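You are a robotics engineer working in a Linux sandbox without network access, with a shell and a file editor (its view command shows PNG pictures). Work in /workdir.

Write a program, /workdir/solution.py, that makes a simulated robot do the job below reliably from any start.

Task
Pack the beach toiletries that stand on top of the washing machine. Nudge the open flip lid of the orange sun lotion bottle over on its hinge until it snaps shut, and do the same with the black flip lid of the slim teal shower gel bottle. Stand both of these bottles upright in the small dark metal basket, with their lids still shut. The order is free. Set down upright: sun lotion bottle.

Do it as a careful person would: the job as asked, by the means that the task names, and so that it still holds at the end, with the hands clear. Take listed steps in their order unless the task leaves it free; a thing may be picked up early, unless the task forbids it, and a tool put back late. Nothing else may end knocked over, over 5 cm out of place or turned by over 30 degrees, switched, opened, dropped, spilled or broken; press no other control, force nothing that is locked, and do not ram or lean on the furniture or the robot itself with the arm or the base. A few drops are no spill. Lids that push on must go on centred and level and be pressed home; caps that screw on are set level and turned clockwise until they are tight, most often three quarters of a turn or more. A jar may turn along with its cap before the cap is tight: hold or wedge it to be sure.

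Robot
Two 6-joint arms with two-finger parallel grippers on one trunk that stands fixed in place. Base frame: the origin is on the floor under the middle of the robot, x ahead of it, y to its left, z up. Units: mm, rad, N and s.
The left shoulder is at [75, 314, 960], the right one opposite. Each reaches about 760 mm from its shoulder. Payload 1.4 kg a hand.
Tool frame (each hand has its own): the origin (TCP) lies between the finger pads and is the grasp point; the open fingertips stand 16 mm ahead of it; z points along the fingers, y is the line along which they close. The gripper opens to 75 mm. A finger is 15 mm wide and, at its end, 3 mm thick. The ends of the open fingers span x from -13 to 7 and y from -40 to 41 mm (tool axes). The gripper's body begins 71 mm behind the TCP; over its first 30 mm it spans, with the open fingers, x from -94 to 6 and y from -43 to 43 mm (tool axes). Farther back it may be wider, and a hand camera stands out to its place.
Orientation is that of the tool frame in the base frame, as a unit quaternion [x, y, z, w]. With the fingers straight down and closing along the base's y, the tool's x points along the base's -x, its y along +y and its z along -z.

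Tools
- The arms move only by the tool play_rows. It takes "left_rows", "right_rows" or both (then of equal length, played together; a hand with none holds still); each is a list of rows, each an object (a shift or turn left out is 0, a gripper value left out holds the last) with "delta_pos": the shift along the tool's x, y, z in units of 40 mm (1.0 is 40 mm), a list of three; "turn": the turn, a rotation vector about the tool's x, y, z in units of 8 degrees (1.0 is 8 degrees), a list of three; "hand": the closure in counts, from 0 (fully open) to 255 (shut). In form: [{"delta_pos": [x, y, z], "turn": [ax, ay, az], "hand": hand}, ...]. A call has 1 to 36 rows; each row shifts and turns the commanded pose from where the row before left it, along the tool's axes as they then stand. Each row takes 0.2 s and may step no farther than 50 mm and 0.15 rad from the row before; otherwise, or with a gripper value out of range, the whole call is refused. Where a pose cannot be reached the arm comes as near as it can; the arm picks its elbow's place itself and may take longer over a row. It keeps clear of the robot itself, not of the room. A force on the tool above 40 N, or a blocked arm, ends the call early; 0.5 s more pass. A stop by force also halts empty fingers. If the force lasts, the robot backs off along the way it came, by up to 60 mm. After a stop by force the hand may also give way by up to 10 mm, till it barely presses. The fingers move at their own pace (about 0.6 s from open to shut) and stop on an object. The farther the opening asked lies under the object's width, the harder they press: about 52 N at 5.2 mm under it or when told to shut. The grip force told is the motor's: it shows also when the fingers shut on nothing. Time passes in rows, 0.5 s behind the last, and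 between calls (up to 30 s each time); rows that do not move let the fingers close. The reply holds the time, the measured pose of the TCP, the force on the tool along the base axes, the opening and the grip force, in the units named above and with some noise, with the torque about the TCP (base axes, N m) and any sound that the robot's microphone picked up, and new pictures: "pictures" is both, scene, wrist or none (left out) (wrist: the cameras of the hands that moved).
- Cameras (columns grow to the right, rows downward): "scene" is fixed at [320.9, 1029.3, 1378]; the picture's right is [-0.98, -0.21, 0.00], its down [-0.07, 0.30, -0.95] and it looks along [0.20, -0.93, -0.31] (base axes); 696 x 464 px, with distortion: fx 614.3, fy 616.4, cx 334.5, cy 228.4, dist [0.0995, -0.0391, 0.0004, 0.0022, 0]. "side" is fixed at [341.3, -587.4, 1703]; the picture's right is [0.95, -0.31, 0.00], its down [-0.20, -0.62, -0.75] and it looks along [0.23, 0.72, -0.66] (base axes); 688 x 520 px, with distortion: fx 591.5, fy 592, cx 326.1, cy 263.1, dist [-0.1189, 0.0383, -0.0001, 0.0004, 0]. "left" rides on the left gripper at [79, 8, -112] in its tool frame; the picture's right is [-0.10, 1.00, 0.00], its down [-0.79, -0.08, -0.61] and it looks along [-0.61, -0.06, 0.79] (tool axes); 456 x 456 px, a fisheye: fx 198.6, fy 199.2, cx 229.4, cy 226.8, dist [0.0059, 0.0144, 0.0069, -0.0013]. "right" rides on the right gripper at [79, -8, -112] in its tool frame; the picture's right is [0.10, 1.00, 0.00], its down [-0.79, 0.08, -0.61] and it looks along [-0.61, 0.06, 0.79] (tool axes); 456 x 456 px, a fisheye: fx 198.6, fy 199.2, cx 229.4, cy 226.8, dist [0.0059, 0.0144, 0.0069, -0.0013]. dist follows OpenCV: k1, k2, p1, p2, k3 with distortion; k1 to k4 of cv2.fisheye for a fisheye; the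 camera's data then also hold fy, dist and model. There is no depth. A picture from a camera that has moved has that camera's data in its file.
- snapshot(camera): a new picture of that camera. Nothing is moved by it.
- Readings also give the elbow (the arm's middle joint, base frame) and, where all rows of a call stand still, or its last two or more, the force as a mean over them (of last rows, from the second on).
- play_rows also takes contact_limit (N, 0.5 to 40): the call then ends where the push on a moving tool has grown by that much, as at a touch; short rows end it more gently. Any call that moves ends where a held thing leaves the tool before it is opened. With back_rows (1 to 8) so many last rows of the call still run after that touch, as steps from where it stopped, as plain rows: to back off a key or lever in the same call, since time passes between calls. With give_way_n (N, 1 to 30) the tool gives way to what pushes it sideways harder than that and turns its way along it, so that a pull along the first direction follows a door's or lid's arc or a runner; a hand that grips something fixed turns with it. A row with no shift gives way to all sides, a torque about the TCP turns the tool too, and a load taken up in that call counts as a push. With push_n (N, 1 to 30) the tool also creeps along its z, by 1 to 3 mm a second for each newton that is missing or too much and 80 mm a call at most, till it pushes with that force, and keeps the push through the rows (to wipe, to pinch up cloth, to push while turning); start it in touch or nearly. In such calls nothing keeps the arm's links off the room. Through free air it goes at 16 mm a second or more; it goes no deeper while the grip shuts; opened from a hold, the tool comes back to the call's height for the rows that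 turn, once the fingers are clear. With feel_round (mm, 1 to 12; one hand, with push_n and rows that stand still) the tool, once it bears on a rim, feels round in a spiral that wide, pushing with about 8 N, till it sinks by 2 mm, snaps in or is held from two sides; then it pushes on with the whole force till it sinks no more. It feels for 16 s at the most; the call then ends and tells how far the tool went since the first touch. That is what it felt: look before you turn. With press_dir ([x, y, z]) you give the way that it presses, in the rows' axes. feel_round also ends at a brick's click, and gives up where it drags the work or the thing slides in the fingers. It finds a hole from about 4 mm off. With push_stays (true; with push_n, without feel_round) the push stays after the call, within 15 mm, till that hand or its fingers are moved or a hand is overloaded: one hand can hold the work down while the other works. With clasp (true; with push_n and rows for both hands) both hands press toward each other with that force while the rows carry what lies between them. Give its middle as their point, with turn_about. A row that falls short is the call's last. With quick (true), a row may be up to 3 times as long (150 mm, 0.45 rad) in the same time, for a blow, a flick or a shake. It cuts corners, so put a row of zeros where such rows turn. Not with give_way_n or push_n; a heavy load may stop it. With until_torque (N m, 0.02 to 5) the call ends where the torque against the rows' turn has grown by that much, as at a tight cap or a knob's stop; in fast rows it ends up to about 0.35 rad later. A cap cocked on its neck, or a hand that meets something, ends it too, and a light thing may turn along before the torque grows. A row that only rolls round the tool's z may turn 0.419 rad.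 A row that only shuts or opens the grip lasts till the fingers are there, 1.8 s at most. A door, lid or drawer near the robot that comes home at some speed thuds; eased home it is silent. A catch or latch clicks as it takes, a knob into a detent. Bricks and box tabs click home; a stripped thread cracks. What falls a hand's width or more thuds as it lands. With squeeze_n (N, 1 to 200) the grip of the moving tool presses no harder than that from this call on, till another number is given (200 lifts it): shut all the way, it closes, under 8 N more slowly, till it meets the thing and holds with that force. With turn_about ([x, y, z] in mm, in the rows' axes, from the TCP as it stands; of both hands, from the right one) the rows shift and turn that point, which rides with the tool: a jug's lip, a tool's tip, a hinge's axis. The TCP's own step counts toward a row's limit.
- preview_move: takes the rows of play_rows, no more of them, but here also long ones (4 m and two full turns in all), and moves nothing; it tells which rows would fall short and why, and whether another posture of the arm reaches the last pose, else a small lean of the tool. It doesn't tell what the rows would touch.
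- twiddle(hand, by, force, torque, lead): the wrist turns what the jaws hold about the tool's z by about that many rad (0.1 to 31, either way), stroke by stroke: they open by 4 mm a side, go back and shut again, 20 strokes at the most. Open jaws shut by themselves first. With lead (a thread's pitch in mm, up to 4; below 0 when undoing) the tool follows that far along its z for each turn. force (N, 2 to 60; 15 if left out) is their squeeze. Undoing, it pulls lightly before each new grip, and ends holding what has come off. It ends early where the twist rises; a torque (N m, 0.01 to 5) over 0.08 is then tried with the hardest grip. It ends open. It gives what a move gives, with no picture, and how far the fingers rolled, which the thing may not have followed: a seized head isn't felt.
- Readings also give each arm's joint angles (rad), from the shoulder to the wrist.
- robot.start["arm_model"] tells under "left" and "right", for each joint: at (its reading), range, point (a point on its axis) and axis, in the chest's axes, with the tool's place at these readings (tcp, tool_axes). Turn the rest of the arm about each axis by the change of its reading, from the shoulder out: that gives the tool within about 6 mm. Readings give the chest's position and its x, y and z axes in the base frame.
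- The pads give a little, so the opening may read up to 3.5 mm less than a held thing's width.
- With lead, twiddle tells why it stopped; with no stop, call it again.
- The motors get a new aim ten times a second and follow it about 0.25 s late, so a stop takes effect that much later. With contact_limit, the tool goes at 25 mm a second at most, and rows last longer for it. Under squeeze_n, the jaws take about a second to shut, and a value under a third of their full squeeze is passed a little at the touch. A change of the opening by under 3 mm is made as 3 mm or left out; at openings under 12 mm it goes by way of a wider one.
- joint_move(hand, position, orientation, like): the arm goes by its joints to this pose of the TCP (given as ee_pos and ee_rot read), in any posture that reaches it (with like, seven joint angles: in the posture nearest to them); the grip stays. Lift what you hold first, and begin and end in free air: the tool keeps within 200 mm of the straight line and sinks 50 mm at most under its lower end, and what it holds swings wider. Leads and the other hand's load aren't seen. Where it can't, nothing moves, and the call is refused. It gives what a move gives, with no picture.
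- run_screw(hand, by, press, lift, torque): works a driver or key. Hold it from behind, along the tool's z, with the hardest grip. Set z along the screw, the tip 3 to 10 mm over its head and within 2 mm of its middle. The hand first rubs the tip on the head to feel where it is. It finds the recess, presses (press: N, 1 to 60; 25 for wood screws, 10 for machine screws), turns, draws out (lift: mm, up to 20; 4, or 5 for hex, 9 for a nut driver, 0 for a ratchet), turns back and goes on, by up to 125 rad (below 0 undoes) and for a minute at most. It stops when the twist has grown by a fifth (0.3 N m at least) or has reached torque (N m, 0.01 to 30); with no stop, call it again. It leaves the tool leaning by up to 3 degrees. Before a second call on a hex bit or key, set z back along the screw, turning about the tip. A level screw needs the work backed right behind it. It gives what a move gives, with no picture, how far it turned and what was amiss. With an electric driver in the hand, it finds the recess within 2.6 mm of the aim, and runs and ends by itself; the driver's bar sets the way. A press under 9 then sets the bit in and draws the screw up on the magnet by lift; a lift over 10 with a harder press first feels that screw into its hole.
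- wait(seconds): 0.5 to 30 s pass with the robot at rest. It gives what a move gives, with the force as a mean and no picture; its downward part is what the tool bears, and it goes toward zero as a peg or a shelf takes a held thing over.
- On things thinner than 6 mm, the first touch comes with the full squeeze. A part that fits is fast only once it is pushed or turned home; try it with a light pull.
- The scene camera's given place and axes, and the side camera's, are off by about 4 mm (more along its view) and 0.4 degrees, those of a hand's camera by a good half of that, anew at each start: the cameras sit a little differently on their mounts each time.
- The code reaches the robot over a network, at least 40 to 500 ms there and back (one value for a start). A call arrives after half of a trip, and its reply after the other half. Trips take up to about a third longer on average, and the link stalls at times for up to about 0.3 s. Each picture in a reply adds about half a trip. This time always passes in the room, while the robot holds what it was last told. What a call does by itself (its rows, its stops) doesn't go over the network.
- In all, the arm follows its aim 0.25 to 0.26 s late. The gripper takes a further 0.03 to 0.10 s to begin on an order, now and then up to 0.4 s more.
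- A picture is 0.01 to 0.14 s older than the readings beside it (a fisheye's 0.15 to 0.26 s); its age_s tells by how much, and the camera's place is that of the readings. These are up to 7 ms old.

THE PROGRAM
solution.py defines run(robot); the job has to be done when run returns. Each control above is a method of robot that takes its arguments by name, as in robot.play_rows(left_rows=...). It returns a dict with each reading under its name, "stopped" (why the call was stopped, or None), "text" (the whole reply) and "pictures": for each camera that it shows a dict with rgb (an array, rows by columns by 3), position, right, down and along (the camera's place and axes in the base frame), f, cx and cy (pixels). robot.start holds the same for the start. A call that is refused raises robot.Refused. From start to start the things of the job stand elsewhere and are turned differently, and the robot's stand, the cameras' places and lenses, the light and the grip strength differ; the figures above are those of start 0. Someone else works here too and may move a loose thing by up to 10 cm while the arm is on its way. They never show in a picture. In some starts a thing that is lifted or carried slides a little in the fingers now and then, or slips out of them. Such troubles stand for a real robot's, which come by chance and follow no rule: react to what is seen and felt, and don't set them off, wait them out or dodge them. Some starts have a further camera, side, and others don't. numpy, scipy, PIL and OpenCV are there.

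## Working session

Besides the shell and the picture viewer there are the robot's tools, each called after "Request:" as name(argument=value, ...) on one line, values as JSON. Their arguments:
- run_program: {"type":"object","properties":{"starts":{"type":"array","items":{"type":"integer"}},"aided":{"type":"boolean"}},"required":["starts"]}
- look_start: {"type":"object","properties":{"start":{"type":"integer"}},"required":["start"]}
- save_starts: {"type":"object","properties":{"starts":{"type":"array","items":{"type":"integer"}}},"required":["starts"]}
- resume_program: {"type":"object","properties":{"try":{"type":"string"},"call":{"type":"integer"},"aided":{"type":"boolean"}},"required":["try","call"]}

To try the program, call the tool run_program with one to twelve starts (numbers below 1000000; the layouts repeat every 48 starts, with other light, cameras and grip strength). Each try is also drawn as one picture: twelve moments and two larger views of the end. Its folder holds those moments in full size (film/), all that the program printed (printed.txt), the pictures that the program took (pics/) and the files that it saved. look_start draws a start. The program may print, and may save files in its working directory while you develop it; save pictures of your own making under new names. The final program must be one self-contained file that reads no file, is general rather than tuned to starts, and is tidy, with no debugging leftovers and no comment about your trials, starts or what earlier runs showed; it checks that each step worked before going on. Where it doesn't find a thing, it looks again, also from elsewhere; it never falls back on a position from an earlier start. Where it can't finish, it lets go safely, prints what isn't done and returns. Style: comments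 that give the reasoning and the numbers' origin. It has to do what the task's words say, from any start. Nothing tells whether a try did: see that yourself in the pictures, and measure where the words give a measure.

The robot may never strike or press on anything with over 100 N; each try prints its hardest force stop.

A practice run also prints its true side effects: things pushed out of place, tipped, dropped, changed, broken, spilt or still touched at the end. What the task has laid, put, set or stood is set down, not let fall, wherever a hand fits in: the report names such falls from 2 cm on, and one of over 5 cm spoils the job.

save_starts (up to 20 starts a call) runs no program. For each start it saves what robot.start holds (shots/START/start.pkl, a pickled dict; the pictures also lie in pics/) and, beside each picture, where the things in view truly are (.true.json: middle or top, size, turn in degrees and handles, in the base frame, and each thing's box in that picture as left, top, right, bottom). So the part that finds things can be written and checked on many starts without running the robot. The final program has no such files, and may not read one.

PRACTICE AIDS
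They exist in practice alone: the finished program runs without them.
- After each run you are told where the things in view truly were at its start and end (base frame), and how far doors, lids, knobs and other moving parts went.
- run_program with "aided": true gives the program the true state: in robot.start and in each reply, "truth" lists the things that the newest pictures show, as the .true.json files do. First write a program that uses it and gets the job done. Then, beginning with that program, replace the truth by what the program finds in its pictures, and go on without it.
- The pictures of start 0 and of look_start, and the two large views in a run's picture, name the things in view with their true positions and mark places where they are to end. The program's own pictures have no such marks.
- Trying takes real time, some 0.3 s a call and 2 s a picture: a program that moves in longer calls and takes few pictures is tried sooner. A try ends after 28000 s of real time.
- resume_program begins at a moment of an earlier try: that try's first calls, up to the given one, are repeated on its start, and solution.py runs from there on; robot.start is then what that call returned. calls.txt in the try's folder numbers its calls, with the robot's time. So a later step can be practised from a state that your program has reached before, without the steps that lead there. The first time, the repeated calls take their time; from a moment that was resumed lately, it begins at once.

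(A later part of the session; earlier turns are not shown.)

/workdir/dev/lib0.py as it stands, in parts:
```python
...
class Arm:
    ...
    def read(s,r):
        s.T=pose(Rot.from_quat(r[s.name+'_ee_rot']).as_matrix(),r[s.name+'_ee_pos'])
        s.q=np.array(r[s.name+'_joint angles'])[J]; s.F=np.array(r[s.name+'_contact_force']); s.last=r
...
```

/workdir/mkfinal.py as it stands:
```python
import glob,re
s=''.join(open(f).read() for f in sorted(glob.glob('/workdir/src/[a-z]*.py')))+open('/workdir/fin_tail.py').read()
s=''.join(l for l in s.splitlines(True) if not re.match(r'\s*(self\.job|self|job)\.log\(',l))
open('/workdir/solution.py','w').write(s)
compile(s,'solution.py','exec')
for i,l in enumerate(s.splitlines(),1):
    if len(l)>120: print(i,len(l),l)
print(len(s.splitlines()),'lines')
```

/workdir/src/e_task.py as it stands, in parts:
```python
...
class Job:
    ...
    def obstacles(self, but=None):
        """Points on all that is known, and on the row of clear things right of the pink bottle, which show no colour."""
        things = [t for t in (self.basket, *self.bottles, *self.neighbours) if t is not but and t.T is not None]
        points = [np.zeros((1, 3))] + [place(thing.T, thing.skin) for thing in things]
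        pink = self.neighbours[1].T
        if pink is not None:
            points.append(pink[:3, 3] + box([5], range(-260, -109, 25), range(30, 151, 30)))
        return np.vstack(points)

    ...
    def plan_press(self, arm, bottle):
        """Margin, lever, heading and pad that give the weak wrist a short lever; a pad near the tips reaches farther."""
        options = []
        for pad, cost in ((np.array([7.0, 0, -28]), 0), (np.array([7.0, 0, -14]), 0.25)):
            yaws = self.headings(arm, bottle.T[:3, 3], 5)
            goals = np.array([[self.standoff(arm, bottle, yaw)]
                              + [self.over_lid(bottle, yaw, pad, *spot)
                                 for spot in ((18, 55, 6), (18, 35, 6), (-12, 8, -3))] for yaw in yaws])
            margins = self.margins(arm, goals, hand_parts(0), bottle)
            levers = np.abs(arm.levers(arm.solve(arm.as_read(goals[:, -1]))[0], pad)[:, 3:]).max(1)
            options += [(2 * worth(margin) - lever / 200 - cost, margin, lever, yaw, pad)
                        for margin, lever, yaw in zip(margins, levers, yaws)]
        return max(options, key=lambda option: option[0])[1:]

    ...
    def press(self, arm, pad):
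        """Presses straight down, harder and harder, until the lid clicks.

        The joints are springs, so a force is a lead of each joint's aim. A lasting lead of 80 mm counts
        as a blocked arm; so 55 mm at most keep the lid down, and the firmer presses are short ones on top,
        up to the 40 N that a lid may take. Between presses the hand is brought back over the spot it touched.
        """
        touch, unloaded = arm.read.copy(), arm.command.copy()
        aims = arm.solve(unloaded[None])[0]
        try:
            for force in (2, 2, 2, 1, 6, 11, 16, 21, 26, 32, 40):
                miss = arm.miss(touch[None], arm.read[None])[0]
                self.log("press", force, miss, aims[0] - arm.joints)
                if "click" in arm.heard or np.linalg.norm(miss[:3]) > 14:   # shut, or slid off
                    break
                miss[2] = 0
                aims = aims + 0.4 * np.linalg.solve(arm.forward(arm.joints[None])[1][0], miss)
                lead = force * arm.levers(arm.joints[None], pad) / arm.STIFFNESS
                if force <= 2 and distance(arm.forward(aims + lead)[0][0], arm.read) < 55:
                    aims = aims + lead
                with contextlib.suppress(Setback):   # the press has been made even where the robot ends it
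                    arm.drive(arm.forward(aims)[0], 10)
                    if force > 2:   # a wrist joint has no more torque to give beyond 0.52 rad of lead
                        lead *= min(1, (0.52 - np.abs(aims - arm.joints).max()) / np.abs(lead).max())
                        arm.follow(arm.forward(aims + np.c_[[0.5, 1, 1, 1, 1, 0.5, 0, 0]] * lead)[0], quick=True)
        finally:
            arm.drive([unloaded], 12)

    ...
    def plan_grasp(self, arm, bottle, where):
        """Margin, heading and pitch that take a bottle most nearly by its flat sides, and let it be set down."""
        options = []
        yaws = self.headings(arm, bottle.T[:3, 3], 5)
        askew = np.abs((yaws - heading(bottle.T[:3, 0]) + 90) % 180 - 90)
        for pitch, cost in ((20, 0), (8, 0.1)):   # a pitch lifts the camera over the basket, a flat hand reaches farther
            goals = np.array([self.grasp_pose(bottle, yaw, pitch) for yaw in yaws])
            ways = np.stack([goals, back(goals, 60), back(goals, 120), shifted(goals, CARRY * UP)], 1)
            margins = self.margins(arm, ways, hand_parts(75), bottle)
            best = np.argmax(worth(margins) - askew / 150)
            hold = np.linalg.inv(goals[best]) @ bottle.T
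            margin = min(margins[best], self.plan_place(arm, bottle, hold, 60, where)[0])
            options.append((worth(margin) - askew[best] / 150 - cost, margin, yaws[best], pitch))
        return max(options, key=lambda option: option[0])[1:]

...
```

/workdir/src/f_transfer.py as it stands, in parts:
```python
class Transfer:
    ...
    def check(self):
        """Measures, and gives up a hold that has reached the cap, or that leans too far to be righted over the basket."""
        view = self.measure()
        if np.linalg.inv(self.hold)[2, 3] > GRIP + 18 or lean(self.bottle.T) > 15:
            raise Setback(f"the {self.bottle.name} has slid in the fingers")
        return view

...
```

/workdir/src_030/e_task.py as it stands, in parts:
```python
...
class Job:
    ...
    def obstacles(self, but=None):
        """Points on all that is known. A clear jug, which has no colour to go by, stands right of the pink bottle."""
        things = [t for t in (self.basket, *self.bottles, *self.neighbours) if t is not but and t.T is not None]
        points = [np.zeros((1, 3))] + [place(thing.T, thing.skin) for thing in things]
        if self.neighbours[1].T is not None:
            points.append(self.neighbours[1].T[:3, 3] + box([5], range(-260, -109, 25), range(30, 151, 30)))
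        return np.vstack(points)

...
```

```bash
cd /workdir; grep -rn "0\.52\|0\.55 \|0\.6 rad\|lead" src_old src_024/e_task.py dev/*.py 2>/dev/null | cut -c1-200 | head -30; ls -la --time-style=full-iso src_old | head -20; grep -l "0\.52" runs/*/solution.py 2>/dev/null | head -3; ls runs/030_start96
```

```text
src_old/d_arm.py:119:        lead = np.linalg.inv(self.read) @ self.command
src_old/d_arm.py:120:        self.drive([between(self.read, self.as_read(goal), gain) @ lead for goal in goals], pace)
src_old/e_task.py:193:        The joints are springs, so a force is a lead of each joint's aim. A wrist lead over 0.25 rad
src_old/e_task.py:194:        that lasts counts as a blocked arm; the firmer presses are therefore short ones, up to 0.52 rad.
src_old/e_task.py:208:                lead = force * arm.levers(arm.joints[None], pad) / arm.STIFFNESS
src_old/e_task.py:210:                    aims = aims + lead
src_old/e_task.py:213:                    lead *= min(1, (0.52 - np.abs(aims - arm.joints).max()) / np.abs(lead).max())
src_old/e_task.py:214:                    arm.follow(arm.forward(aims + np.c_[[0.5, 1, 1, 1, 1, 0.5, 0, 0]] * lead)[0], quick=True)
src_024/e_task.py:192:        The joints are springs, so a force is a lead of each joint's aim. A wrist lead over 0.25 rad
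src_024/e_task.py:193:        that lasts counts as a blocked arm; the firmer presses are therefore short ones, up to 0.52 rad.
src_024/e_task.py:207:                lead = force * arm.levers(arm.joints[None], pad) / arm.STIFFNESS
src_024/e_task.py:209:                    aims = aims + lead
src_024/e_task.py:212:                    lead *= min(1, (0.52 - np.abs(aims - arm.joints).max()) / np.abs(lead).max())
src_024/e_task.py:213:                    arm.follow(arm.forward(aims + np.c_[[0.5, 1, 1, 1, 1, 0.5, 0, 0]] * lead)[0], quick=True)
dev/e5.py:71:            A.drive([A.forward(q)[0]],10); lead=q-A.joints
dev/e5.py:73:            hist.append('%.0f/%.0f:%.1f,t%d'%(lead[1]*K[1]/lever[1],lead[3]*K[3]/lever[3],robot.truth[LID[b.name]]['now'],t['tilt']))
dev/e6.py:72:            A.drive([A.forward(q)[0]],10); lead=q-A.joints
dev/e6.py:74:            hist.append('%.0f/%.0f:%.1f,t%d'%(lead[1]*K[1]/lever[1],lead[3]*K[3]/lever[3],robot.truth[LID[b.name]]['now'],t['tilt']))
dev/e7.py:5:        print(tag,robot.log[-1][2]['time'],'read',A.read[:3,3].round(1),'lead',(q-A.joints).round(2),'F',A.force.round(),'lid',robot.truth['orange sun lotion bottle flip lid']['now'],'tilt
dev/t20.py:3:# for each press call: the command lead (mm, deg), joint leads, stop
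dev/t20.py:24:            cs=np.array(cs); q=A.solve(cs)[0]; lead=q-A.joints; j=np.abs(lead).max(1).argmax()
dev/t20.py:25:            print(i,L[idx.index(i-1)].split()[2],'rows',len(cs),'t%.1f'%(r['time']-log[i-1][2]['time']),'peak',np.round(lead[j],2).tolist(),'mm %.0f'%np.linalg.norm((cs[j]-A.read)[:3,3])
dev/t21.py:15:        print(i,h,len(k[h+'_rows']),A.read[:3,3].round().tolist(),'q',A.joints.round(2).tolist(),'aim',q[0].round(2).tolist(),ok[0],'lead',(cmd[h]-A.read)[:3,3].round().tolist())
total 68
drwxr-xr-x  2 agent agent  4096 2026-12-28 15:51:10.705438546 +0000 .
drwxr-xr-x 15 agent agent  4096 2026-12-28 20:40:43.113326064 +0000 ..
-rw-r--r--  1 agent agent  3879 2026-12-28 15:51:10.705371076 +0000 a_base.py
-rw-r--r--  1 agent agent 10546 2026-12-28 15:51:10.705399426 +0000 b_vision.py
-rw-r--r--  1 agent agent  8669 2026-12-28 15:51:10.705459146 +0000 c_things.py
-rw-r--r--  1 agent agent  6918 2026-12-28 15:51:10.705420766 +0000 d_arm.py
-rw-r--r--  1 agent agent 20500 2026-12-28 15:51:10.705438546 +0000 e_task.py
runs/020_start1/solution.py
runs/020_start3/solution.py
runs/021_start0/solution.py
calls.txt
dbg00.jpg
dbg01.jpg
dbg02.jpg
dbg03.jpg
dbg04.jpg
dbg05.jpg
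dbg06.jpg
dbg07.jpg
dbg08.jpg
dbg09.jpg
dbg10.jpg
dbg11.jpg
dbg12.jpg
dbg13.jpg
dbg14.jpg
dbg15.jpg
dbg16.jpg
dbg17.jpg
dbg18.jpg
dbg19.jpg
dbg20.jpg
dbg21.jpg
dbg22.jpg
dbg23.jpg
dbg24.jpg
dbg25.jpg
dbg26.jpg
dbg27.jpg
dbg28.jpg
dbg29.jpg
dbg30.jpg
dbg31.jpg
detail.txt
film
film.png
log.pkl
pics
printed.txt
solution.py
```

```bash
cd /workdir; python3 - <<'E'
def sub(f,a,b):
    s=open(f).read(); assert s.count(a)==1,(f,a,s.count(a)); open(f,'w').write(s.replace(a,b))
f='src/e_task.py'
sub(f,'''"""Points on all that is known, and on the row of clear things right of the pink bottle, which show no colour."""''','''"""Points on all that is known. A clear jug, which has no colour to go by, stands right of the pink bottle."""''')
sub(f,'''"""Margin, lever, heading and pad that give the weak wrist a short lever; a pad near the tips reaches farther."""''','''"""Margin, lever, heading and pad that give the weak wrist a short lever; the front pad reaches farther."""''')
sub(f,'''# a pitch lifts the camera over the basket, a flat hand reaches farther''','''# pitched, the camera clears the basket; flat, it reaches farther''')
sub(f,'''# a wrist joint has no more torque to give beyond 0.52 rad of lead''','''# no aim leads its joint by over 30 degrees, which is 5 N m in the wrist''')
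sub('src/f_transfer.py','''"""Measures, and gives up a hold that has reached the cap, or that leans too far to be righted over the basket."""''','''"""Measures, and gives up a hold that has reached the cap, or leans too far to be righted on the way."""''')
E
python3 mkfinal.py; python3 - <<'E'
import ast,re
s=open('/workdir/solution.py').read(); t=ast.parse(s)
names=[n.name for n in ast.walk(t) if isinstance(n,(ast.FunctionDef,ast.ClassDef))]+[x.attr for n in ast.walk(t) if isinstance(n,ast.Assign) for g in n.targets for x in ast.walk(g) if isinstance(x,ast.Attribute)]+[x.id for n in ast.walk(t) if isinstance(n,ast.Assign) for g in n.targets for x in ast.walk(g) if isinstance(x,ast.Name)]
print([n for n in set(names) if len(re.findall(r'\b'+n+r'\b',s))<2])
for f in ast.walk(t):
    if isinstance(f,ast.FunctionDef):
        st={x.id for x in ast.walk(f) if isinstance(x,ast.Name) and isinstance(x.ctx,ast.Store)}|{a.arg for a in f.args.args}
        ld={x.id for x in ast.walk(f) if isinstance(x,ast.Name) and isinstance(x.ctx,ast.Load)}
        if st-ld-{'_','self'}: print(f.name,st-ld-{'_','self'})
E
```

```text
1391 lines
[]
```

Request:
run_program(starts=[106,107,108,109,110,111,112,113,114,115,116,117])

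```text
start 106: the program ran to its end; ended at 391 s after 349 calls; force stops 0; side effects: none; picture: runs/031_start106/film.png
truly, at the start (base frame, mm): orange sun lotion bottle flip lid middle [564.0, 314.0, 1016.0], turned to 80.0 degrees (shut 0.0, open 150.0); teal shower gel bottle flip lid middle [605.0, -71.0, 1036.0], turned to 80.0 degrees (shut 0.0, open 150.0); sun lotion bottle middle [559.0, 328.0, 926.0], turned -161.0 degrees; top basket top [594.0, 137.0, 854.0], turned -86.0 degrees; shower gel bottle middle [596.0, -82.0, 936.0], turned -41.0 degrees; washing machine start button middle [494.0, -175.0, 760.0], slid to -0.0 (shut 0.0, open 2.0); tumble dryer water tank middle [548.0, -362.0, 768.0], slid to 0.0 (shut 0.0, open 200.0); tumble dryer program dial middle [466.0, -545.0, 776.0], turned to 0.0 degrees (shut 0.0, open 315.0); washing machine power button middle [494.0, -70.0, 760.0], slid to -0.0 (shut 0.0, open 2.0); washing machine soap drawer middle [577.0, 266.0, 770.0], slid to 0.0 (shut 0.0, open 200.0); washing machine program dial middle [486.0, 85.0, 776.0], turned to 0.0 degrees (shut 0.0, open 315.0); wire basket middle [594.0, 137.0, 902.0], turned -86.0 degrees; t-shirt middle [767.0, -504.0, 880.0], its own corners [[713.0, -349.0, 858.0], [829.0, -342.0, 855.0], [685.0, -449.0, 856.0], [851.0, -446.0, 861.0]], 26% lying open; tumble dryer power button middle [474.0, -700.0, 760.0], slid to -0.0 (shut 0.0, open 2.0)
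truly, at the end (base frame, mm): orange sun lotion bottle flip lid middle [615.0, 187.0, 1010.0], turned to -0.0 degrees (shut 0.0, open 150.0); teal shower gel bottle flip lid middle [620.0, 118.0, 1030.0], turned to -0.0 degrees (shut 0.0, open 150.0); sun lotion bottle middle [614.0, 187.0, 930.0], turned -179.0 degrees; top basket top [594.0, 137.0, 854.0], turned -86.0 degrees; shower gel bottle middle [620.0, 118.0, 940.0], turned 57.0 degrees; wire basket middle [594.0, 137.0, 902.0], turned -86.0 degrees; laundry liquid bottle cap middle [780.0, 250.0, 1043.0], turned -90.0 degrees; washing machine soap drawer middle [577.0, 266.0, 770.0], slid to 0.0 (shut 0.0, open 200.0); washing machine program dial middle [486.0, 85.0, 776.0], turned to 0.0 degrees (shut 0.0, open 315.0); washing machine start button middle [494.0, -175.0, 760.0], slid to -0.0 (shut 0.0, open 2.0); fabric conditioner bottle cap middle [780.0, 110.0, 1043.0], turned -90.0 degrees; tumble dryer water tank middle [548.0, -362.0, 768.0], slid to 0.0 (shut 0.0, open 200.0); laundry liquid bottle middle [780.0, 250.0, 950.0], turned -90.0 degrees; washing machine power button middle [494.0, -70.0, 760.0], slid to -0.0 (shut 0.0, open 2.0); fabric conditioner bottle middle [780.0, 110.0, 950.0], turned -90.0 degrees
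truly, parts that move: orange sun lotion bottle flip lid turns from 0 (shut) to 150 (open) degrees: 80 at the start, -0 to 80 on the way, -0 at the end; teal shower gel bottle flip lid turns from 0 (shut) to 150 (open) degrees: 80 at the start, -0 to 80 on the way, -0 at the end; washing machine start button slides from 0 (shut) to 2 (open) mm: -0 at the start, -0 to -0 on the way, -0 at the end; tumble dryer water tank slides from 0 (shut) to 200 (open) mm: 0 at the start, 0 to 0 on the way, 0 at the end; tumble dryer program dial turns from 0 (shut) to 315 (open) degrees: 0 at the start, 0 to 0 on the way, 0 at the end; washing machine power button slides from 0 (shut) to 2 (open) mm: -0 at the start, -0 to -0 on the way, -0 at the end; washing machine soap drawer slides from 0 (shut) to 200 (open) mm: 0 at the start, 0 to 0 on the way, 0 at the end; washing machine program dial turns from 0 (shut) to 315 (open) degrees: 0 at the start, 0 to 0 on the way, 0 at the end
Done: both bottles stand shut in the basket.

start 107: the program ran to its end; ended at 419 s after 328 calls; force stops 0; side effects: none; picture: runs/031_start107/film.png
truly, at the start (base frame, mm): orange sun lotion bottle flip lid middle [596.0, 252.0, 1016.0], turned to 80.0 degrees (shut 0.0, open 150.0); teal shower gel bottle flip lid middle [708.0, -218.0, 1036.0], turned to 80.0 degrees (shut 0.0, open 150.0); sun lotion bottle middle [600.0, 238.0, 926.0], turned 16.0 degrees; top basket top [592.0, 3.0, 854.0], turned 29.0 degrees; shower gel bottle middle [696.0, -225.0, 936.0], turned -59.0 degrees; washing machine start button middle [494.0, -225.0, 760.0], slid to -0.0 (shut 0.0, open 2.0); tumble dryer water tank middle [548.0, -412.0, 768.0], slid to 0.0 (shut 0.0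, open 200.0); washing machine soap drawer middle [577.0, 216.0, 770.0], slid to 0.0 (shut 0.0, open 200.0); washing machine power button middle [494.0, -120.0, 760.0], slid to -0.0 (shut 0.0, open 2.0); washing machine program dial middle [486.0, 35.0, 776.0], turned to 0.0 degrees (shut 0.0, open 315.0); tumble dryer program dial middle [466.0, -595.0, 776.0], turned to 0.0 degrees (shut 0.0, open 315.0); wire basket middle [592.0, 3.0, 902.0], turned 29.0 degrees; laundry liquid bottle middle [780.0, 200.0, 950.0], turned -90.0 degrees; laundry liquid bottle cap middle [780.0, 200.0, 1043.0], turned -90.0 degrees; t-shirt middle [767.0, -554.0, 880.0], its own corners [[713.0, -399.0, 858.0], [829.0, -392.0, 855.0], [685.0, -499.0, 856.0], [851.0, -496.0, 861.0]], 26% lying open
truly, at the end (base frame, mm): orange sun lotion bottle flip lid middle [591.0, 32.0, 1010.0], turned to -0.0 degrees (shut 0.0, open 150.0); teal shower gel bottle flip lid middle [602.0, -61.0, 1030.0], turned to -0.0 degrees (shut 0.0, open 150.0); sun lotion bottle middle [591.0, 32.0, 930.0], turned -32.0 degrees; top basket top [592.0, 3.0, 854.0], turned 29.0 degrees; shower gel bottle middle [602.0, -60.0, 940.0], turned 0.0 degrees; laundry liquid bottle cap middle [780.0, 200.0, 1043.0], turned -90.0 degrees; washing machine start button middle [494.0, -225.0, 760.0], slid to -0.0 (shut 0.0, open 2.0); washing machine soap drawer middle [577.0, 216.0, 770.0], slid to 0.0 (shut 0.0, open 200.0); washing machine power button middle [494.0, -120.0, 760.0], slid to -0.0 (shut 0.0, open 2.0); wire basket middle [592.0, 3.0, 902.0], turned 29.0 degrees; tumble dryer water tank middle [548.0, -412.0, 768.0], slid to 0.0 (shut 0.0, open 200.0); washing machine program dial middle [486.0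, 35.0, 776.0], turned to 0.0 degrees (shut 0.0, open 315.0); laundry liquid bottle middle [780.0, 200.0, 950.0], turned -90.0 degrees; fabric conditioner bottle cap middle [780.0, 60.0, 1043.0], turned -90.0 degrees
truly, parts that move: orange sun lotion bottle flip lid turns from 0 (shut) to 150 (open) degrees: 80 at the start, -0 to 80 on the way, -0 at the end; teal shower gel bottle flip lid turns from 0 (shut) to 150 (open) degrees: 80 at the start, -0 to 80 on the way, -0 at the end; washing machine start button slides from 0 (shut) to 2 (open) mm: -0 at the start, -0 to -0 on the way, -0 at the end; tumble dryer water tank slides from 0 (shut) to 200 (open) mm: 0 at the start, 0 to 0 on the way, 0 at the end; washing machine soap drawer slides from 0 (shut) to 200 (open) mm: 0 at the start, 0 to 0 on the way, 0 at the end; washing machine power button slides from 0 (shut) to 2 (open) mm: -0 at the start, -0 to -0 on the way, -0 at the end; washing machine program dial turns from 0 (shut) to 315 (open) degrees: 0 at the start, 0 to 0 on the way, 0 at the end; tumble dryer program dial turns from 0 (shut) to 315 (open) degrees: 0 at the start, 0 to 0 on the way, 0 at the end
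Done: both bottles stand shut in the basket.

start 108: the program ran to its end; ended at 327 s after 307 calls; force stops 0; side effects: none; picture: runs/031_start108/film.png
truly, at the start (base frame, mm): orange sun lotion bottle flip lid middle [561.0, 207.0, 1016.0], turned to 80.0 degrees (shut 0.0, open 150.0); teal shower gel bottle flip lid middle [645.0, -218.0, 1036.0], turned to 80.0 degrees (shut 0.0, open 150.0); sun lotion bottle middle [575.0, 204.0, 926.0], turned 79.0 degrees; top basket top [585.0, 41.0, 854.0], turned -80.0 degrees; shower gel bottle middle [631.0, -214.0, 936.0], turned -106.0 degrees; washing machine start button middle [494.0, -275.0, 760.0], slid to -0.0 (shut 0.0, open 2.0); washing machine power button middle [494.0, -170.0, 760.0], slid to -0.0 (shut 0.0, open 2.0); tumble dryer water tank middle [548.0, -462.0, 768.0], slid to 0.0 (shut 0.0, open 200.0); washing machine soap drawer middle [577.0, 166.0, 770.0], slid to 0.0 (shut 0.0, open 200.0); washing machine program dial middle [486.0, -15.0, 776.0], turned to 0.0 degrees (shut 0.0, open 315.0); wire basket middle [585.0, 41.0, 902.0], turned -80.0 degrees; tumble dryer program dial middle [466.0, -645.0, 776.0], turned to 0.0 degrees (shut 0.0, open 315.0); laundry liquid bottle middle [780.0, 150.0, 950.0], turned -90.0 degrees; laundry liquid bottle cap middle [780.0, 150.0, 1043.0], turned -90.0 degrees
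truly, at the end (base frame, mm): orange sun lotion bottle flip lid middle [631.0, 61.0, 1010.0], turned to -0.0 degrees (shut 0.0, open 150.0); teal shower gel bottle flip lid middle [533.0, 4.0, 1030.0], turned to -0.0 degrees (shut 0.0, open 150.0); sun lotion bottle middle [631.0, 61.0, 930.0], turned 113.0 degrees; top basket top [585.0, 41.0, 854.0], turned -80.0 degrees; shower gel bottle middle [533.0, 4.0, 940.0], turned -102.0 degrees; washing machine start button middle [494.0, -275.0, 760.0], slid to -0.0 (shut 0.0, open 2.0); washing machine power button middle [494.0, -170.0, 760.0], slid to -0.0 (shut 0.0, open 2.0); wire basket middle [585.0, 41.0, 902.0], turned -80.0 degrees; laundry liquid bottle cap middle [780.0, 150.0, 1043.0], turned -90.0 degrees; washing machine soap drawer middle [577.0, 166.0, 770.0], slid to 0.0 (shut 0.0, open 200.0); washing machine program dial middle [486.0, -15.0, 776.0], turned to 0.0 degrees (shut 0.0, open 315.0); tumble dryer water tank middle [548.0, -462.0, 768.0], slid to 0.0 (shut 0.0, open 200.0); laundry liquid bottle middle [780.0, 150.0, 950.0], turned -90.0 degrees
truly, parts that move: orange sun lotion bottle flip lid turns from 0 (shut) to 150 (open) degrees: 80 at the start, -0 to 80 on the way, -0 at the end; teal shower gel bottle flip lid turns from 0 (shut) to 150 (open) degrees: 80 at the start, -0 to 80 on the way, -0 at the end; washing machine start button slides from 0 (shut) to 2 (open) mm: -0 at the start, -0 to -0 on the way, -0 at the end; washing machine power button slides from 0 (shut) to 2 (open) mm: -0 at the start, -0 to -0 on the way, -0 at the end; tumble dryer water tank slides from 0 (shut) to 200 (open) mm: 0 at the start, 0 to 0 on the way, 0 at the end; washing machine soap drawer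 slides from 0 (shut) to 200 (open) mm: 0 at the start, 0 to 0 on the way, 0 at the end; washing machine program dial turns from 0 (shut) to 315 (open) degrees: 0 at the start, 0 to 0 on the way, 0 at the end; tumble dryer program dial turns from 0 (shut) to 315 (open) degrees: 0 at the start, 0 to 0 on the way, 0 at the end
Done: both bottles stand shut in the basket.

start 109: the program ran to its end; ended at 409 s after 281 calls; force stops 0; side effects: none; picture: runs/031_start109/film.png
truly, at the start (base frame, mm): orange sun lotion bottle flip lid middle [715.0, 158.0, 1016.0], turned to 80.0 degrees (shut 0.0, open 150.0); teal shower gel bottle flip lid middle [587.0, -229.0, 1036.0], turned to 80.0 degrees (shut 0.0, open 150.0); sun lotion bottle middle [700.0, 157.0, 926.0], turned -88.0 degrees; top basket top [695.0, -42.0, 854.0], turned -1.0 degrees; shower gel bottle middle [581.0, -216.0, 936.0], turned -154.0 degrees; washing machine start button middle [544.0, -225.0, 760.0], slid to -0.0 (shut 0.0, open 2.0); tumble dryer water tank middle [598.0, -412.0, 768.0], slid to 0.0 (shut 0.0, open 200.0); washing machine power button middle [544.0, -120.0, 760.0], slid to -0.0 (shut 0.0, open 2.0); washing machine soap drawer middle [627.0, 216.0, 770.0], slid to 0.0 (shut 0.0, open 200.0); washing machine program dial middle [536.0, 35.0, 776.0], turned to 0.0 degrees (shut 0.0, open 315.0); tumble dryer program dial middle [516.0, -595.0, 776.0], turned to 0.0 degrees (shut 0.0, open 315.0); wire basket middle [695.0, -42.0, 902.0], turned -1.0 degrees; laundry liquid bottle middle [830.0, 200.0, 950.0], turned -90.0 degrees
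truly, at the end (base frame, mm): orange sun lotion bottle flip lid middle [681.0, -4.0, 1010.0], turned to -0.0 degrees (shut 0.0, open 150.0); teal shower gel bottle flip lid middle [691.0, -100.0, 1030.0], turned to -0.0 degrees (shut 0.0, open 150.0); sun lotion bottle middle [681.0, -4.0, 930.0], turned -47.0 degrees; top basket top [695.0, -42.0, 854.0], turned -1.0 degrees; shower gel bottle middle [691.0, -100.0, 940.0], turned -169.0 degrees; washing machine start button middle [544.0, -225.0, 760.0], slid to -0.0 (shut 0.0, open 2.0); washing machine power button middle [544.0, -120.0, 760.0], slid to -0.0 (shut 0.0, open 2.0); tumble dryer water tank middle [598.0, -412.0, 768.0], slid to 0.0 (shut 0.0, open 200.0); washing machine soap drawer middle [627.0, 216.0, 770.0], slid to 0.0 (shut 0.0, open 200.0); laundry liquid bottle cap middle [830.0, 200.0, 1043.0], turned -90.0 degrees
truly, parts that move: orange sun lotion bottle flip lid turns from 0 (shut) to 150 (open) degrees: 80 at the start, -0 to 81.1 on the way, -0 at the end; teal shower gel bottle flip lid turns from 0 (shut) to 150 (open) degrees: 80 at the start, -0 to 80 on the way, -0 at the end; washing machine start button slides from 0 (shut) to 2 (open) mm: -0 at the start, -0 to -0 on the way, -0 at the end; tumble dryer water tank slides from 0 (shut) to 200 (open) mm: 0 at the start, 0 to 0 on the way, 0 at the end; washing machine power button slides from 0 (shut) to 2 (open) mm: -0 at the start, -0 to -0 on the way, -0 at the end; washing machine soap drawer slides from 0 (shut) to 200 (open) mm: 0 at the start, 0 to 0 on the way, 0 at the end; washing machine program dial turns from 0 (shut) to 315 (open) degrees: 0 at the start, 0 to 0 on the way, 0 at the end; tumble dryer program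 dial turns from 0 (shut) to 315 (open) degrees: 0 at the start, 0 to 0 on the way, 0 at the end
Done: both bottles stand shut in the basket.

start 110: the program ran to its end; ended at 347 s after 310 calls; force stops 0; side effects: none; picture: runs/031_start110/film.png
truly, at the start (base frame, mm): orange sun lotion bottle flip lid middle [562.0, 233.0, 1016.0], turned to 80.0 degrees (shut 0.0, open 150.0); teal shower gel bottle flip lid middle [525.0, -166.0, 1036.0], turned to 80.0 degrees (shut 0.0, open 150.0); sun lotion bottle middle [561.0, 248.0, 926.0], turned -177.0 degrees; top basket top [595.0, 27.0, 854.0], turned -151.0 degrees; shower gel bottle middle [537.0, -157.0, 936.0], turned 127.0 degrees; washing machine start button middle [494.0, -225.0, 760.0], slid to -0.0 (shut 0.0, open 2.0); tumble dryer water tank middle [548.0, -412.0, 768.0], slid to 0.0 (shut 0.0, open 200.0); washing machine soap drawer middle [577.0, 216.0, 770.0], slid to 0.0 (shut 0.0, open 200.0); washing machine power button middle [494.0, -120.0, 760.0], slid to -0.0 (shut 0.0, open 2.0); washing machine program dial middle [486.0, 35.0, 776.0], turned to 0.0 degrees (shut 0.0, open 315.0); tumble dryer program dial middle [466.0, -595.0, 776.0], turned to 0.0 degrees (shut 0.0, open 315.0); wire basket middle [595.0, 27.0, 902.0], turned -151.0 degrees; laundry liquid bottle middle [780.0, 200.0, 950.0], turned -90.0 degrees; laundry liquid bottle cap middle [780.0, 200.0, 1043.0], turned -90.0 degrees; t-shirt middle [767.0, -554.0, 880.0], its own corners [[713.0, -399.0, 858.0], [829.0, -392.0, 855.0], [685.0, -499.0, 856.0], [851.0, -496.0, 861.0]], 26% lying open
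truly, at the end (base frame, mm): orange sun lotion bottle flip lid middle [569.0, 85.0, 1010.0], turned to -0.0 degrees (shut 0.0, open 150.0); teal shower gel bottle flip lid middle [627.0, 0.0, 1030.0], turned to -0.0 degrees (shut 0.0, open 150.0); sun lotion bottle middle [569.0, 84.0, 930.0], turned -148.0 degrees; top basket top [595.0, 27.0, 854.0], turned -151.0 degrees; shower gel bottle middle [627.0, 0.0, 940.0], turned -153.0 degrees; washing machine start button middle [494.0, -225.0, 760.0], slid to -0.0 (shut 0.0, open 2.0); laundry liquid bottle cap middle [780.0, 200.0, 1043.0], turned -90.0 degrees; washing machine power button middle [494.0, -120.0, 760.0], slid to -0.0 (shut 0.0, open 2.0); wire basket middle [595.0, 27.0, 902.0], turned -151.0 degrees; washing machine soap drawer middle [577.0, 216.0, 770.0], slid to 0.0 (shut 0.0, open 200.0); tumble dryer water tank middle [548.0, -412.0, 768.0], slid to 0.0 (shut 0.0, open 200.0); washing machine program dial middle [486.0, 35.0, 776.0], turned to 0.0 degrees (shut 0.0, open 315.0); laundry liquid bottle middle [780.0, 200.0, 950.0], turned -90.0 degrees; fabric conditioner bottle cap middle [780.0, 60.0, 1043.0], turned -90.0 degrees
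truly, parts that move: orange sun lotion bottle flip lid turns from 0 (shut) to 150 (open) degrees: 80 at the start, -0 to 80 on the way, -0 at the end; teal shower gel bottle flip lid turns from 0 (shut) to 150 (open) degrees: 80 at the start, -0 to 80 on the way, -0 at the end; washing machine start button slides from 0 (shut) to 2 (open) mm: -0 at the start, -0 to -0 on the way, -0 at the end; tumble dryer water tank slides from 0 (shut) to 200 (open) mm: 0 at the start, 0 to 0 on the way, 0 at the end; washing machine soap drawer slides from 0 (shut) to 200 (open) mm: 0 at the start, 0 to 0 on the way, 0 at the end; washing machine power button slides from 0 (shut) to 2 (open) mm: -0 at the start, -0 to -0 on the way, -0 at the end; washing machine program dial turns from 0 (shut) to 315 (open) degrees: 0 at the start, 0 to 0 on the way, 0 at the end; tumble dryer program dial turns from 0 (shut) to 315 (open) degrees: 0 at the start, 0 to 0 on the way, 0 at the end
Done: both bottles stand shut in the basket.

start 111: the program ran to its end; ended at 314 s after 306 calls; force stops 0; side effects: none; picture: runs/031_start111/film.png
truly, at the start (base frame, mm): orange sun lotion bottle flip lid middle [514.0, 193.0, 1016.0], turned to 80.0 degrees (shut 0.0, open 150.0); teal shower gel bottle flip lid middle [566.0, -135.0, 1036.0], turned to 80.0 degrees (shut 0.0, open 150.0); sun lotion bottle middle [528.0, 191.0, 926.0], turned 80.0 degrees; top basket top [584.0, 8.0, 854.0], turned 106.0 degrees; shower gel bottle middle [572.0, -148.0, 936.0], turned 26.0 degrees; washing machine start button middle [494.0, -275.0, 760.0], slid to -0.0 (shut 0.0, open 2.0); washing machine power button middle [494.0, -170.0, 760.0], slid to -0.0 (shut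 0.0, open 2.0); tumble dryer water tank middle [548.0, -462.0, 768.0], slid to 0.0 (shut 0.0, open 200.0); washing machine soap drawer middle [577.0, 166.0, 770.0], slid to 0.0 (shut 0.0, open 200.0); washing machine program dial middle [486.0, -15.0, 776.0], turned to 0.0 degrees (shut 0.0, open 315.0); wire basket middle [584.0, 8.0, 902.0], turned 106.0 degrees; tumble dryer program dial middle [466.0, -645.0, 776.0], turned to 0.0 degrees (shut 0.0, open 315.0); laundry liquid bottle middle [780.0, 150.0, 950.0], turned -90.0 degrees; laundry liquid bottle cap middle [780.0, 150.0, 1043.0], turned -90.0 degrees
truly, at the end (base frame, mm): orange sun lotion bottle flip lid middle [634.0, 49.0, 1010.0], turned to -0.0 degrees (shut 0.0, open 150.0); teal shower gel bottle flip lid middle [552.0, -7.0, 1030.0], turned to -0.0 degrees (shut 0.0, open 150.0); sun lotion bottle middle [634.0, 49.0, 930.0], turned 130.0 degrees; top basket top [584.0, 8.0, 854.0], turned 106.0 degrees; shower gel bottle middle [552.0, -7.0, 940.0], turned 32.0 degrees; washing machine start button middle [494.0, -275.0, 760.0], slid to -0.0 (shut 0.0, open 2.0); washing machine power button middle [494.0, -170.0, 760.0], slid to -0.0 (shut 0.0, open 2.0); laundry liquid bottle cap middle [780.0, 150.0, 1043.0], turned -90.0 degrees; wire basket middle [584.0, 8.0, 902.0], turned 106.0 degrees; washing machine soap drawer middle [577.0, 166.0, 770.0], slid to 0.0 (shut 0.0, open 200.0); washing machine program dial middle [486.0, -15.0, 776.0], turned to 0.0 degrees (shut 0.0, open 315.0); tumble dryer water tank middle [548.0, -462.0, 768.0], slid to 0.0 (shut 0.0, open 200.0); laundry liquid bottle middle [780.0, 150.0, 950.0], turned -90.0 degrees
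truly, parts that move: orange sun lotion bottle flip lid turns from 0 (shut) to 150 (open) degrees: 80 at the start, -0 to 80 on the way, -0 at the end; teal shower gel bottle flip lid turns from 0 (shut) to 150 (open) degrees: 80 at the start, -0 to 80 on the way, -0 at the end; washing machine start button slides from 0 (shut) to 2 (open) mm: -0 at the start, -0 to -0 on the way, -0 at the end; washing machine power button slides from 0 (shut) to 2 (open) mm: -0 at the start, -0 to -0 on the way, -0 at the end; tumble dryer water tank slides from 0 (shut) to 200 (open) mm: 0 at the start, 0 to 0 on the way, 0 at the end; washing machine soap drawer slides from 0 (shut) to 200 (open) mm: 0 at the start, 0 to 0 on the way, 0 at the end; washing machine program dial turns from 0 (shut) to 315 (open) degrees: 0 at the start, 0 to 0 on the way, 0 at the end; tumble dryer program dial turns from 0 (shut) to 315 (open) degrees: 0 at the start, 0 to 0 on the way, 0 at the end
Done: both bottles stand shut in the basket.

start 112: the program ran to its end; ended at 349 s after 327 calls; force stops 0; side effects: none; picture: runs/031_start112/film.png
truly, at the start (base frame, mm): orange sun lotion bottle flip lid middle [558.0, 150.0, 1016.0], turned to 80.0 degrees (shut 0.0, open 150.0); teal shower gel bottle flip lid middle [534.0, -193.0, 1036.0], turned to 80.0 degrees (shut 0.0, open 150.0); sun lotion bottle middle [548.0, 161.0, 926.0], turned -138.0 degrees; top basket top [596.0, -34.0, 854.0], turned -85.0 degrees; shower gel bottle middle [521.0, -188.0, 936.0], turned -112.0 degrees; washing machine start button middle [494.0, -275.0, 760.0], slid to -0.0 (shut 0.0, open 2.0); washing machine power button middle [494.0, -170.0, 760.0], slid to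 -0.0 (shut 0.0, open 2.0); tumble dryer water tank middle [548.0, -462.0, 768.0], slid to 0.0 (shut 0.0, open 200.0); washing machine soap drawer middle [577.0, 166.0, 770.0], slid to 0.0 (shut 0.0, open 200.0); washing machine program dial middle [486.0, -15.0, 776.0], turned to 0.0 degrees (shut 0.0, open 315.0); wire basket middle [596.0, -34.0, 902.0], turned -85.0 degrees; tumble dryer program dial middle [466.0, -645.0, 776.0], turned to 0.0 degrees (shut 0.0, open 315.0); laundry liquid bottle middle [780.0, 150.0, 950.0], turned -90.0 degrees; laundry liquid bottle cap middle [780.0, 150.0, 1043.0], turned -90.0 degrees
truly, at the end (base frame, mm): orange sun lotion bottle flip lid middle [538.0, -14.0, 1010.0], turned to -0.0 degrees (shut 0.0, open 150.0); teal shower gel bottle flip lid middle [612.0, -60.0, 1030.0], turned to -0.0 degrees (shut 0.0, open 150.0); sun lotion bottle middle [538.0, -14.0, 930.0], turned 111.0 degrees; top basket top [596.0, -34.0, 854.0], turned -85.0 degrees; shower gel bottle middle [612.0, -60.0, 940.0], turned -111.0 degrees; washing machine start button middle [494.0, -275.0, 760.0], slid to -0.0 (shut 0.0, open 2.0); washing machine power button middle [494.0, -170.0, 760.0], slid to -0.0 (shut 0.0, open 2.0); laundry liquid bottle cap middle [780.0, 150.0, 1043.0], turned -90.0 degrees; wire basket middle [596.0, -34.0, 902.0], turned -85.0 degrees; washing machine soap drawer middle [577.0, 166.0, 770.0], slid to 0.0 (shut 0.0, open 200.0); laundry liquid bottle middle [780.0, 150.0, 950.0], turned -90.0 degrees
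truly, parts that move: orange sun lotion bottle flip lid turns from 0 (shut) to 150 (open) degrees: 80 at the start, -0 to 80 on the way, -0 at the end; teal shower gel bottle flip lid turns from 0 (shut) to 150 (open) degrees: 80 at the start, -0 to 80 on the way, -0 at the end; washing machine start button slides from 0 (shut) to 2 (open) mm: -0 at the start, -0 to -0 on the way, -0 at the end; washing machine power button slides from 0 (shut) to 2 (open) mm: -0 at the start, -0 to -0 on the way, -0 at the end; tumble dryer water tank slides from 0 (shut) to 200 (open) mm: 0 at the start, 0 to 0 on the way, 0 at the end; washing machine soap drawer slides from 0 (shut) to 200 (open) mm: 0 at the start, 0 to 0 on the way, 0 at the end; washing machine program dial turns from 0 (shut) to 315 (open) degrees: 0 at the start, 0 to 0 on the way, 0 at the end; tumble dryer program dial turns from 0 (shut) to 315 (open) degrees: 0 at the start, 0 to 0 on the way, 0 at the end
Done: both bottles stand shut in the basket.

start 113: the program ran to its end; ended at 418 s after 326 calls; force stops 0; side effects: none; picture: runs/031_start113/film.png
truly, at the start (base frame, mm): orange sun lotion bottle flip lid middle [709.0, 231.0, 1016.0], turned to 80.0 degrees (shut 0.0, open 150.0); teal shower gel bottle flip lid middle [593.0, -170.0, 1036.0], turned to 80.0 degrees (shut 0.0, open 150.0); sun lotion bottle middle [723.0, 235.0, 926.0], turned 105.0 degrees; top basket top [660.0, 40.0, 854.0], turned -173.0 degrees; shower gel bottle middle [582.0, -160.0, 936.0], turned -132.0 degrees; washing machine start button middle [544.0, -275.0, 760.0], slid to -0.0 (shut 0.0, open 2.0); washing machine power button middle [544.0, -170.0, 760.0], slid to -0.0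 (shut 0.0, open 2.0); tumble dryer water tank middle [598.0, -462.0, 768.0], slid to 0.0 (shut 0.0, open 200.0); washing machine soap drawer middle [627.0, 166.0, 770.0], slid to 0.0 (shut 0.0, open 200.0); washing machine program dial middle [536.0, -15.0, 776.0], turned to 0.0 degrees (shut 0.0, open 315.0); wire basket middle [660.0, 40.0, 902.0], turned -173.0 degrees; tumble dryer program dial middle [516.0, -645.0, 776.0], turned to 0.0 degrees (shut 0.0, open 315.0)
truly, at the end (base frame, mm): orange sun lotion bottle flip lid middle [637.0, 94.0, 1010.0], turned to -0.0 degrees (shut 0.0, open 150.0); teal shower gel bottle flip lid middle [655.0, 9.0, 1030.0], turned to -0.0 degrees (shut 0.0, open 150.0); sun lotion bottle middle [637.0, 94.0, 930.0], turned -177.0 degrees; top basket top [660.0, 40.0, 854.0], turned -173.0 degrees; shower gel bottle middle [655.0, 9.0, 940.0], turned -148.0 degrees; washing machine start button middle [544.0, -275.0, 760.0], slid to -0.0 (shut 0.0, open 2.0); washing machine power button middle [544.0, -170.0, 760.0], slid to -0.0 (shut 0.0, open 2.0); wire basket middle [660.0, 40.0, 902.0], turned -173.0 degrees; washing machine soap drawer middle [627.0, 166.0, 770.0], slid to 0.0 (shut 0.0, open 200.0)
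truly, parts that move: orange sun lotion bottle flip lid turns from 0 (shut) to 150 (open) degrees: 80 at the start, -0 to 80 on the way, -0 at the end; teal shower gel bottle flip lid turns from 0 (shut) to 150 (open) degrees: 80 at the start, -0 to 80 on the way, -0 at the end; washing machine start button slides from 0 (shut) to 2 (open) mm: -0 at the start, -0 to -0 on the way, -0 at the end; washing machine power button slides from 0 (shut) to 2 (open) mm: -0 at the start, -0 to -0 on the way, -0 at the end; tumble dryer water tank slides from 0 (shut) to 200 (open) mm: 0 at the start, 0 to 0 on the way, 0 at the end; washing machine soap drawer slides from 0 (shut) to 200 (open) mm: 0 at the start, 0 to 0 on the way, 0 at the end; washing machine program dial turns from 0 (shut) to 315 (open) degrees: 0 at the start, 0 to 0 on the way, 0 at the end; tumble dryer program dial turns from 0 (shut) to 315 (open) degrees: 0 at the start, 0 to 0 on the way, 0 at the end
Done: both bottles stand shut in the basket.

start 114: the program ran to its end; ended at 380 s after 351 calls; force stops 0; side effects: none; picture: runs/031_start114/film.png
truly, at the start (base frame, mm): orange sun lotion bottle flip lid middle [568.0, 315.0, 1016.0], turned to 80.0 degrees (shut 0.0, open 150.0); teal shower gel bottle flip lid middle [726.0, -127.0, 1036.0], turned to 80.0 degrees (shut 0.0, open 150.0); sun lotion bottle middle [582.0, 310.0, 926.0], turned 70.0 degrees; top basket top [626.0, 157.0, 854.0], turned -94.0 degrees; shower gel bottle middle [722.0, -113.0, 936.0], turned -163.0 degrees; washing machine start button middle [544.0, -175.0, 760.0], slid to -0.0 (shut 0.0, open 2.0); tumble dryer water tank middle [598.0, -362.0, 768.0], slid to 0.0 (shut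 0.0, open 200.0); tumble dryer program dial middle [516.0, -545.0, 776.0], turned to 0.0 degrees (shut 0.0, open 315.0); washing machine power button middle [544.0, -70.0, 760.0], slid to -0.0 (shut 0.0, open 2.0); washing machine program dial middle [536.0, 85.0, 776.0], turned to 0.0 degrees (shut 0.0, open 315.0); tumble dryer power button middle [524.0, -700.0, 760.0], slid to -0.0 (shut 0.0, open 2.0)
truly, at the end (base frame, mm): orange sun lotion bottle flip lid middle [659.0, 192.0, 1010.0], turned to -0.0 degrees (shut 0.0, open 150.0); teal shower gel bottle flip lid middle [649.0, 135.0, 1030.0], turned to -0.0 degrees (shut 0.0, open 150.0); sun lotion bottle middle [659.0, 193.0, 930.0], turned -17.0 degrees; top basket top [626.0, 157.0, 854.0], turned -94.0 degrees; shower gel bottle middle [650.0, 135.0, 940.0], turned -132.0 degrees; wire basket middle [626.0, 157.0, 902.0], turned -94.0 degrees; washing machine start button middle [544.0, -175.0, 760.0], slid to -0.0 (shut 0.0, open 2.0); washing machine program dial middle [536.0, 85.0, 776.0], turned to 0.0 degrees (shut 0.0, open 315.0); tumble dryer water tank middle [598.0, -362.0, 768.0], slid to 0.0 (shut 0.0, open 200.0); washing machine soap drawer middle [627.0, 266.0, 770.0], slid to 0.0 (shut 0.0, open 200.0); washing machine power button middle [544.0, -70.0, 760.0], slid to -0.0 (shut 0.0, open 2.0); laundry liquid bottle cap middle [830.0, 250.0, 1043.0], turned -90.0 degrees
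truly, parts that move: orange sun lotion bottle flip lid turns from 0 (shut) to 150 (open) degrees: 80 at the start, -0 to 80 on the way, -0 at the end; teal shower gel bottle flip lid turns from 0 (shut) to 150 (open) degrees: 80 at the start, -0 to 80 on the way, -0 at the end; washing machine start button slides from 0 (shut) to 2 (open) mm: -0 at the start, -0 to -0 on the way, -0 at the end; tumble dryer water tank slides from 0 (shut) to 200 (open) mm: 0 at the start, 0 to 0 on the way, 0 at the end; tumble dryer program dial turns from 0 (shut) to 315 (open) degrees: 0 at the start, 0 to 0 on the way, 0 at the end; washing machine power button slides from 0 (shut) to 2 (open) mm: -0 at the start, -0 to -0 on the way, -0 at the end; washing machine program dial turns from 0 (shut) to 315 (open) degrees: 0 at the start, 0 to 0 on the way, 0 at the end; tumble dryer power button slides from 0 (shut) to 2 (open) mm: -0 at the start, -0 to -0 on the way, -0 at the end
Done: both bottles stand shut in the basket.

start 115: the program ran to its end; ended at 329 s after 288 calls; force stops 0; side effects: none; picture: runs/031_start115/film.png
truly, at the start (base frame, mm): orange sun lotion bottle flip lid middle [640.0, 210.0, 1016.0], turned to 80.0 degrees (shut 0.0, open 150.0); teal shower gel bottle flip lid middle [592.0, -133.0, 1036.0], turned to 80.0 degrees (shut 0.0, open 150.0); sun lotion bottle middle [628.0, 201.0, 926.0], turned -53.0 degrees; top basket top [609.0, 41.0, 854.0], turned -98.0 degrees; shower gel bottle middle [581.0, -123.0, 936.0], turned -132.0 degrees; washing machine start button middle [494.0, -225.0, 760.0], slid to -0.0 (shut 0.0, open 2.0); tumble dryer water tank middle [548.0, -412.0, 768.0], slid to 0.0 (shut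 0.0, open 200.0); washing machine soap drawer middle [577.0, 216.0, 770.0], slid to 0.0 (shut 0.0, open 200.0); washing machine power button middle [494.0, -120.0, 760.0], slid to -0.0 (shut 0.0, open 2.0); washing machine program dial middle [486.0, 35.0, 776.0], turned to 0.0 degrees (shut 0.0, open 315.0); tumble dryer program dial middle [466.0, -595.0, 776.0], turned to 0.0 degrees (shut 0.0, open 315.0); wire basket middle [609.0, 41.0, 902.0], turned -98.0 degrees; laundry liquid bottle middle [780.0, 200.0, 950.0], turned -90.0 degrees; laundry liquid bottle cap middle [780.0, 200.0, 1043.0], turned -90.0 degrees; t-shirt middle [767.0, -554.0, 880.0], its own corners [[713.0, -399.0, 858.0], [829.0, -392.0, 855.0], [685.0, -499.0, 856.0], [851.0, -496.0, 861.0]], 26% lying open
truly, at the end (base frame, mm): orange sun lotion bottle flip lid middle [636.0, 79.0, 1010.0], turned to -0.0 degrees (shut 0.0, open 150.0); teal shower gel bottle flip lid middle [654.0, 8.0, 1030.0], turned to -0.0 degrees (shut 0.0, open 150.0); sun lotion bottle middle [636.0, 79.0, 930.0], turned -29.0 degrees; top basket top [609.0, 41.0, 854.0], turned -98.0 degrees; shower gel bottle middle [655.0, 8.0, 940.0], turned -149.0 degrees; washing machine start button middle [494.0, -225.0, 760.0], slid to -0.0 (shut 0.0, open 2.0); laundry liquid bottle cap middle [780.0, 200.0, 1043.0], turned -90.0 degrees; washing machine power button middle [494.0, -120.0, 760.0], slid to -0.0 (shut 0.0, open 2.0); tumble dryer water tank middle [548.0, -412.0, 768.0], slid to 0.0 (shut 0.0, open 200.0); wire basket middle [609.0, 41.0, 902.0], turned -98.0 degrees; washing machine soap drawer middle [577.0, 216.0, 770.0], slid to 0.0 (shut 0.0, open 200.0); washing machine program dial middle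 [486.0, 35.0, 776.0], turned to 0.0 degrees (shut 0.0, open 315.0); laundry liquid bottle middle [780.0, 200.0, 950.0], turned -90.0 degrees; fabric conditioner bottle cap middle [780.0, 60.0, 1043.0], turned -90.0 degrees
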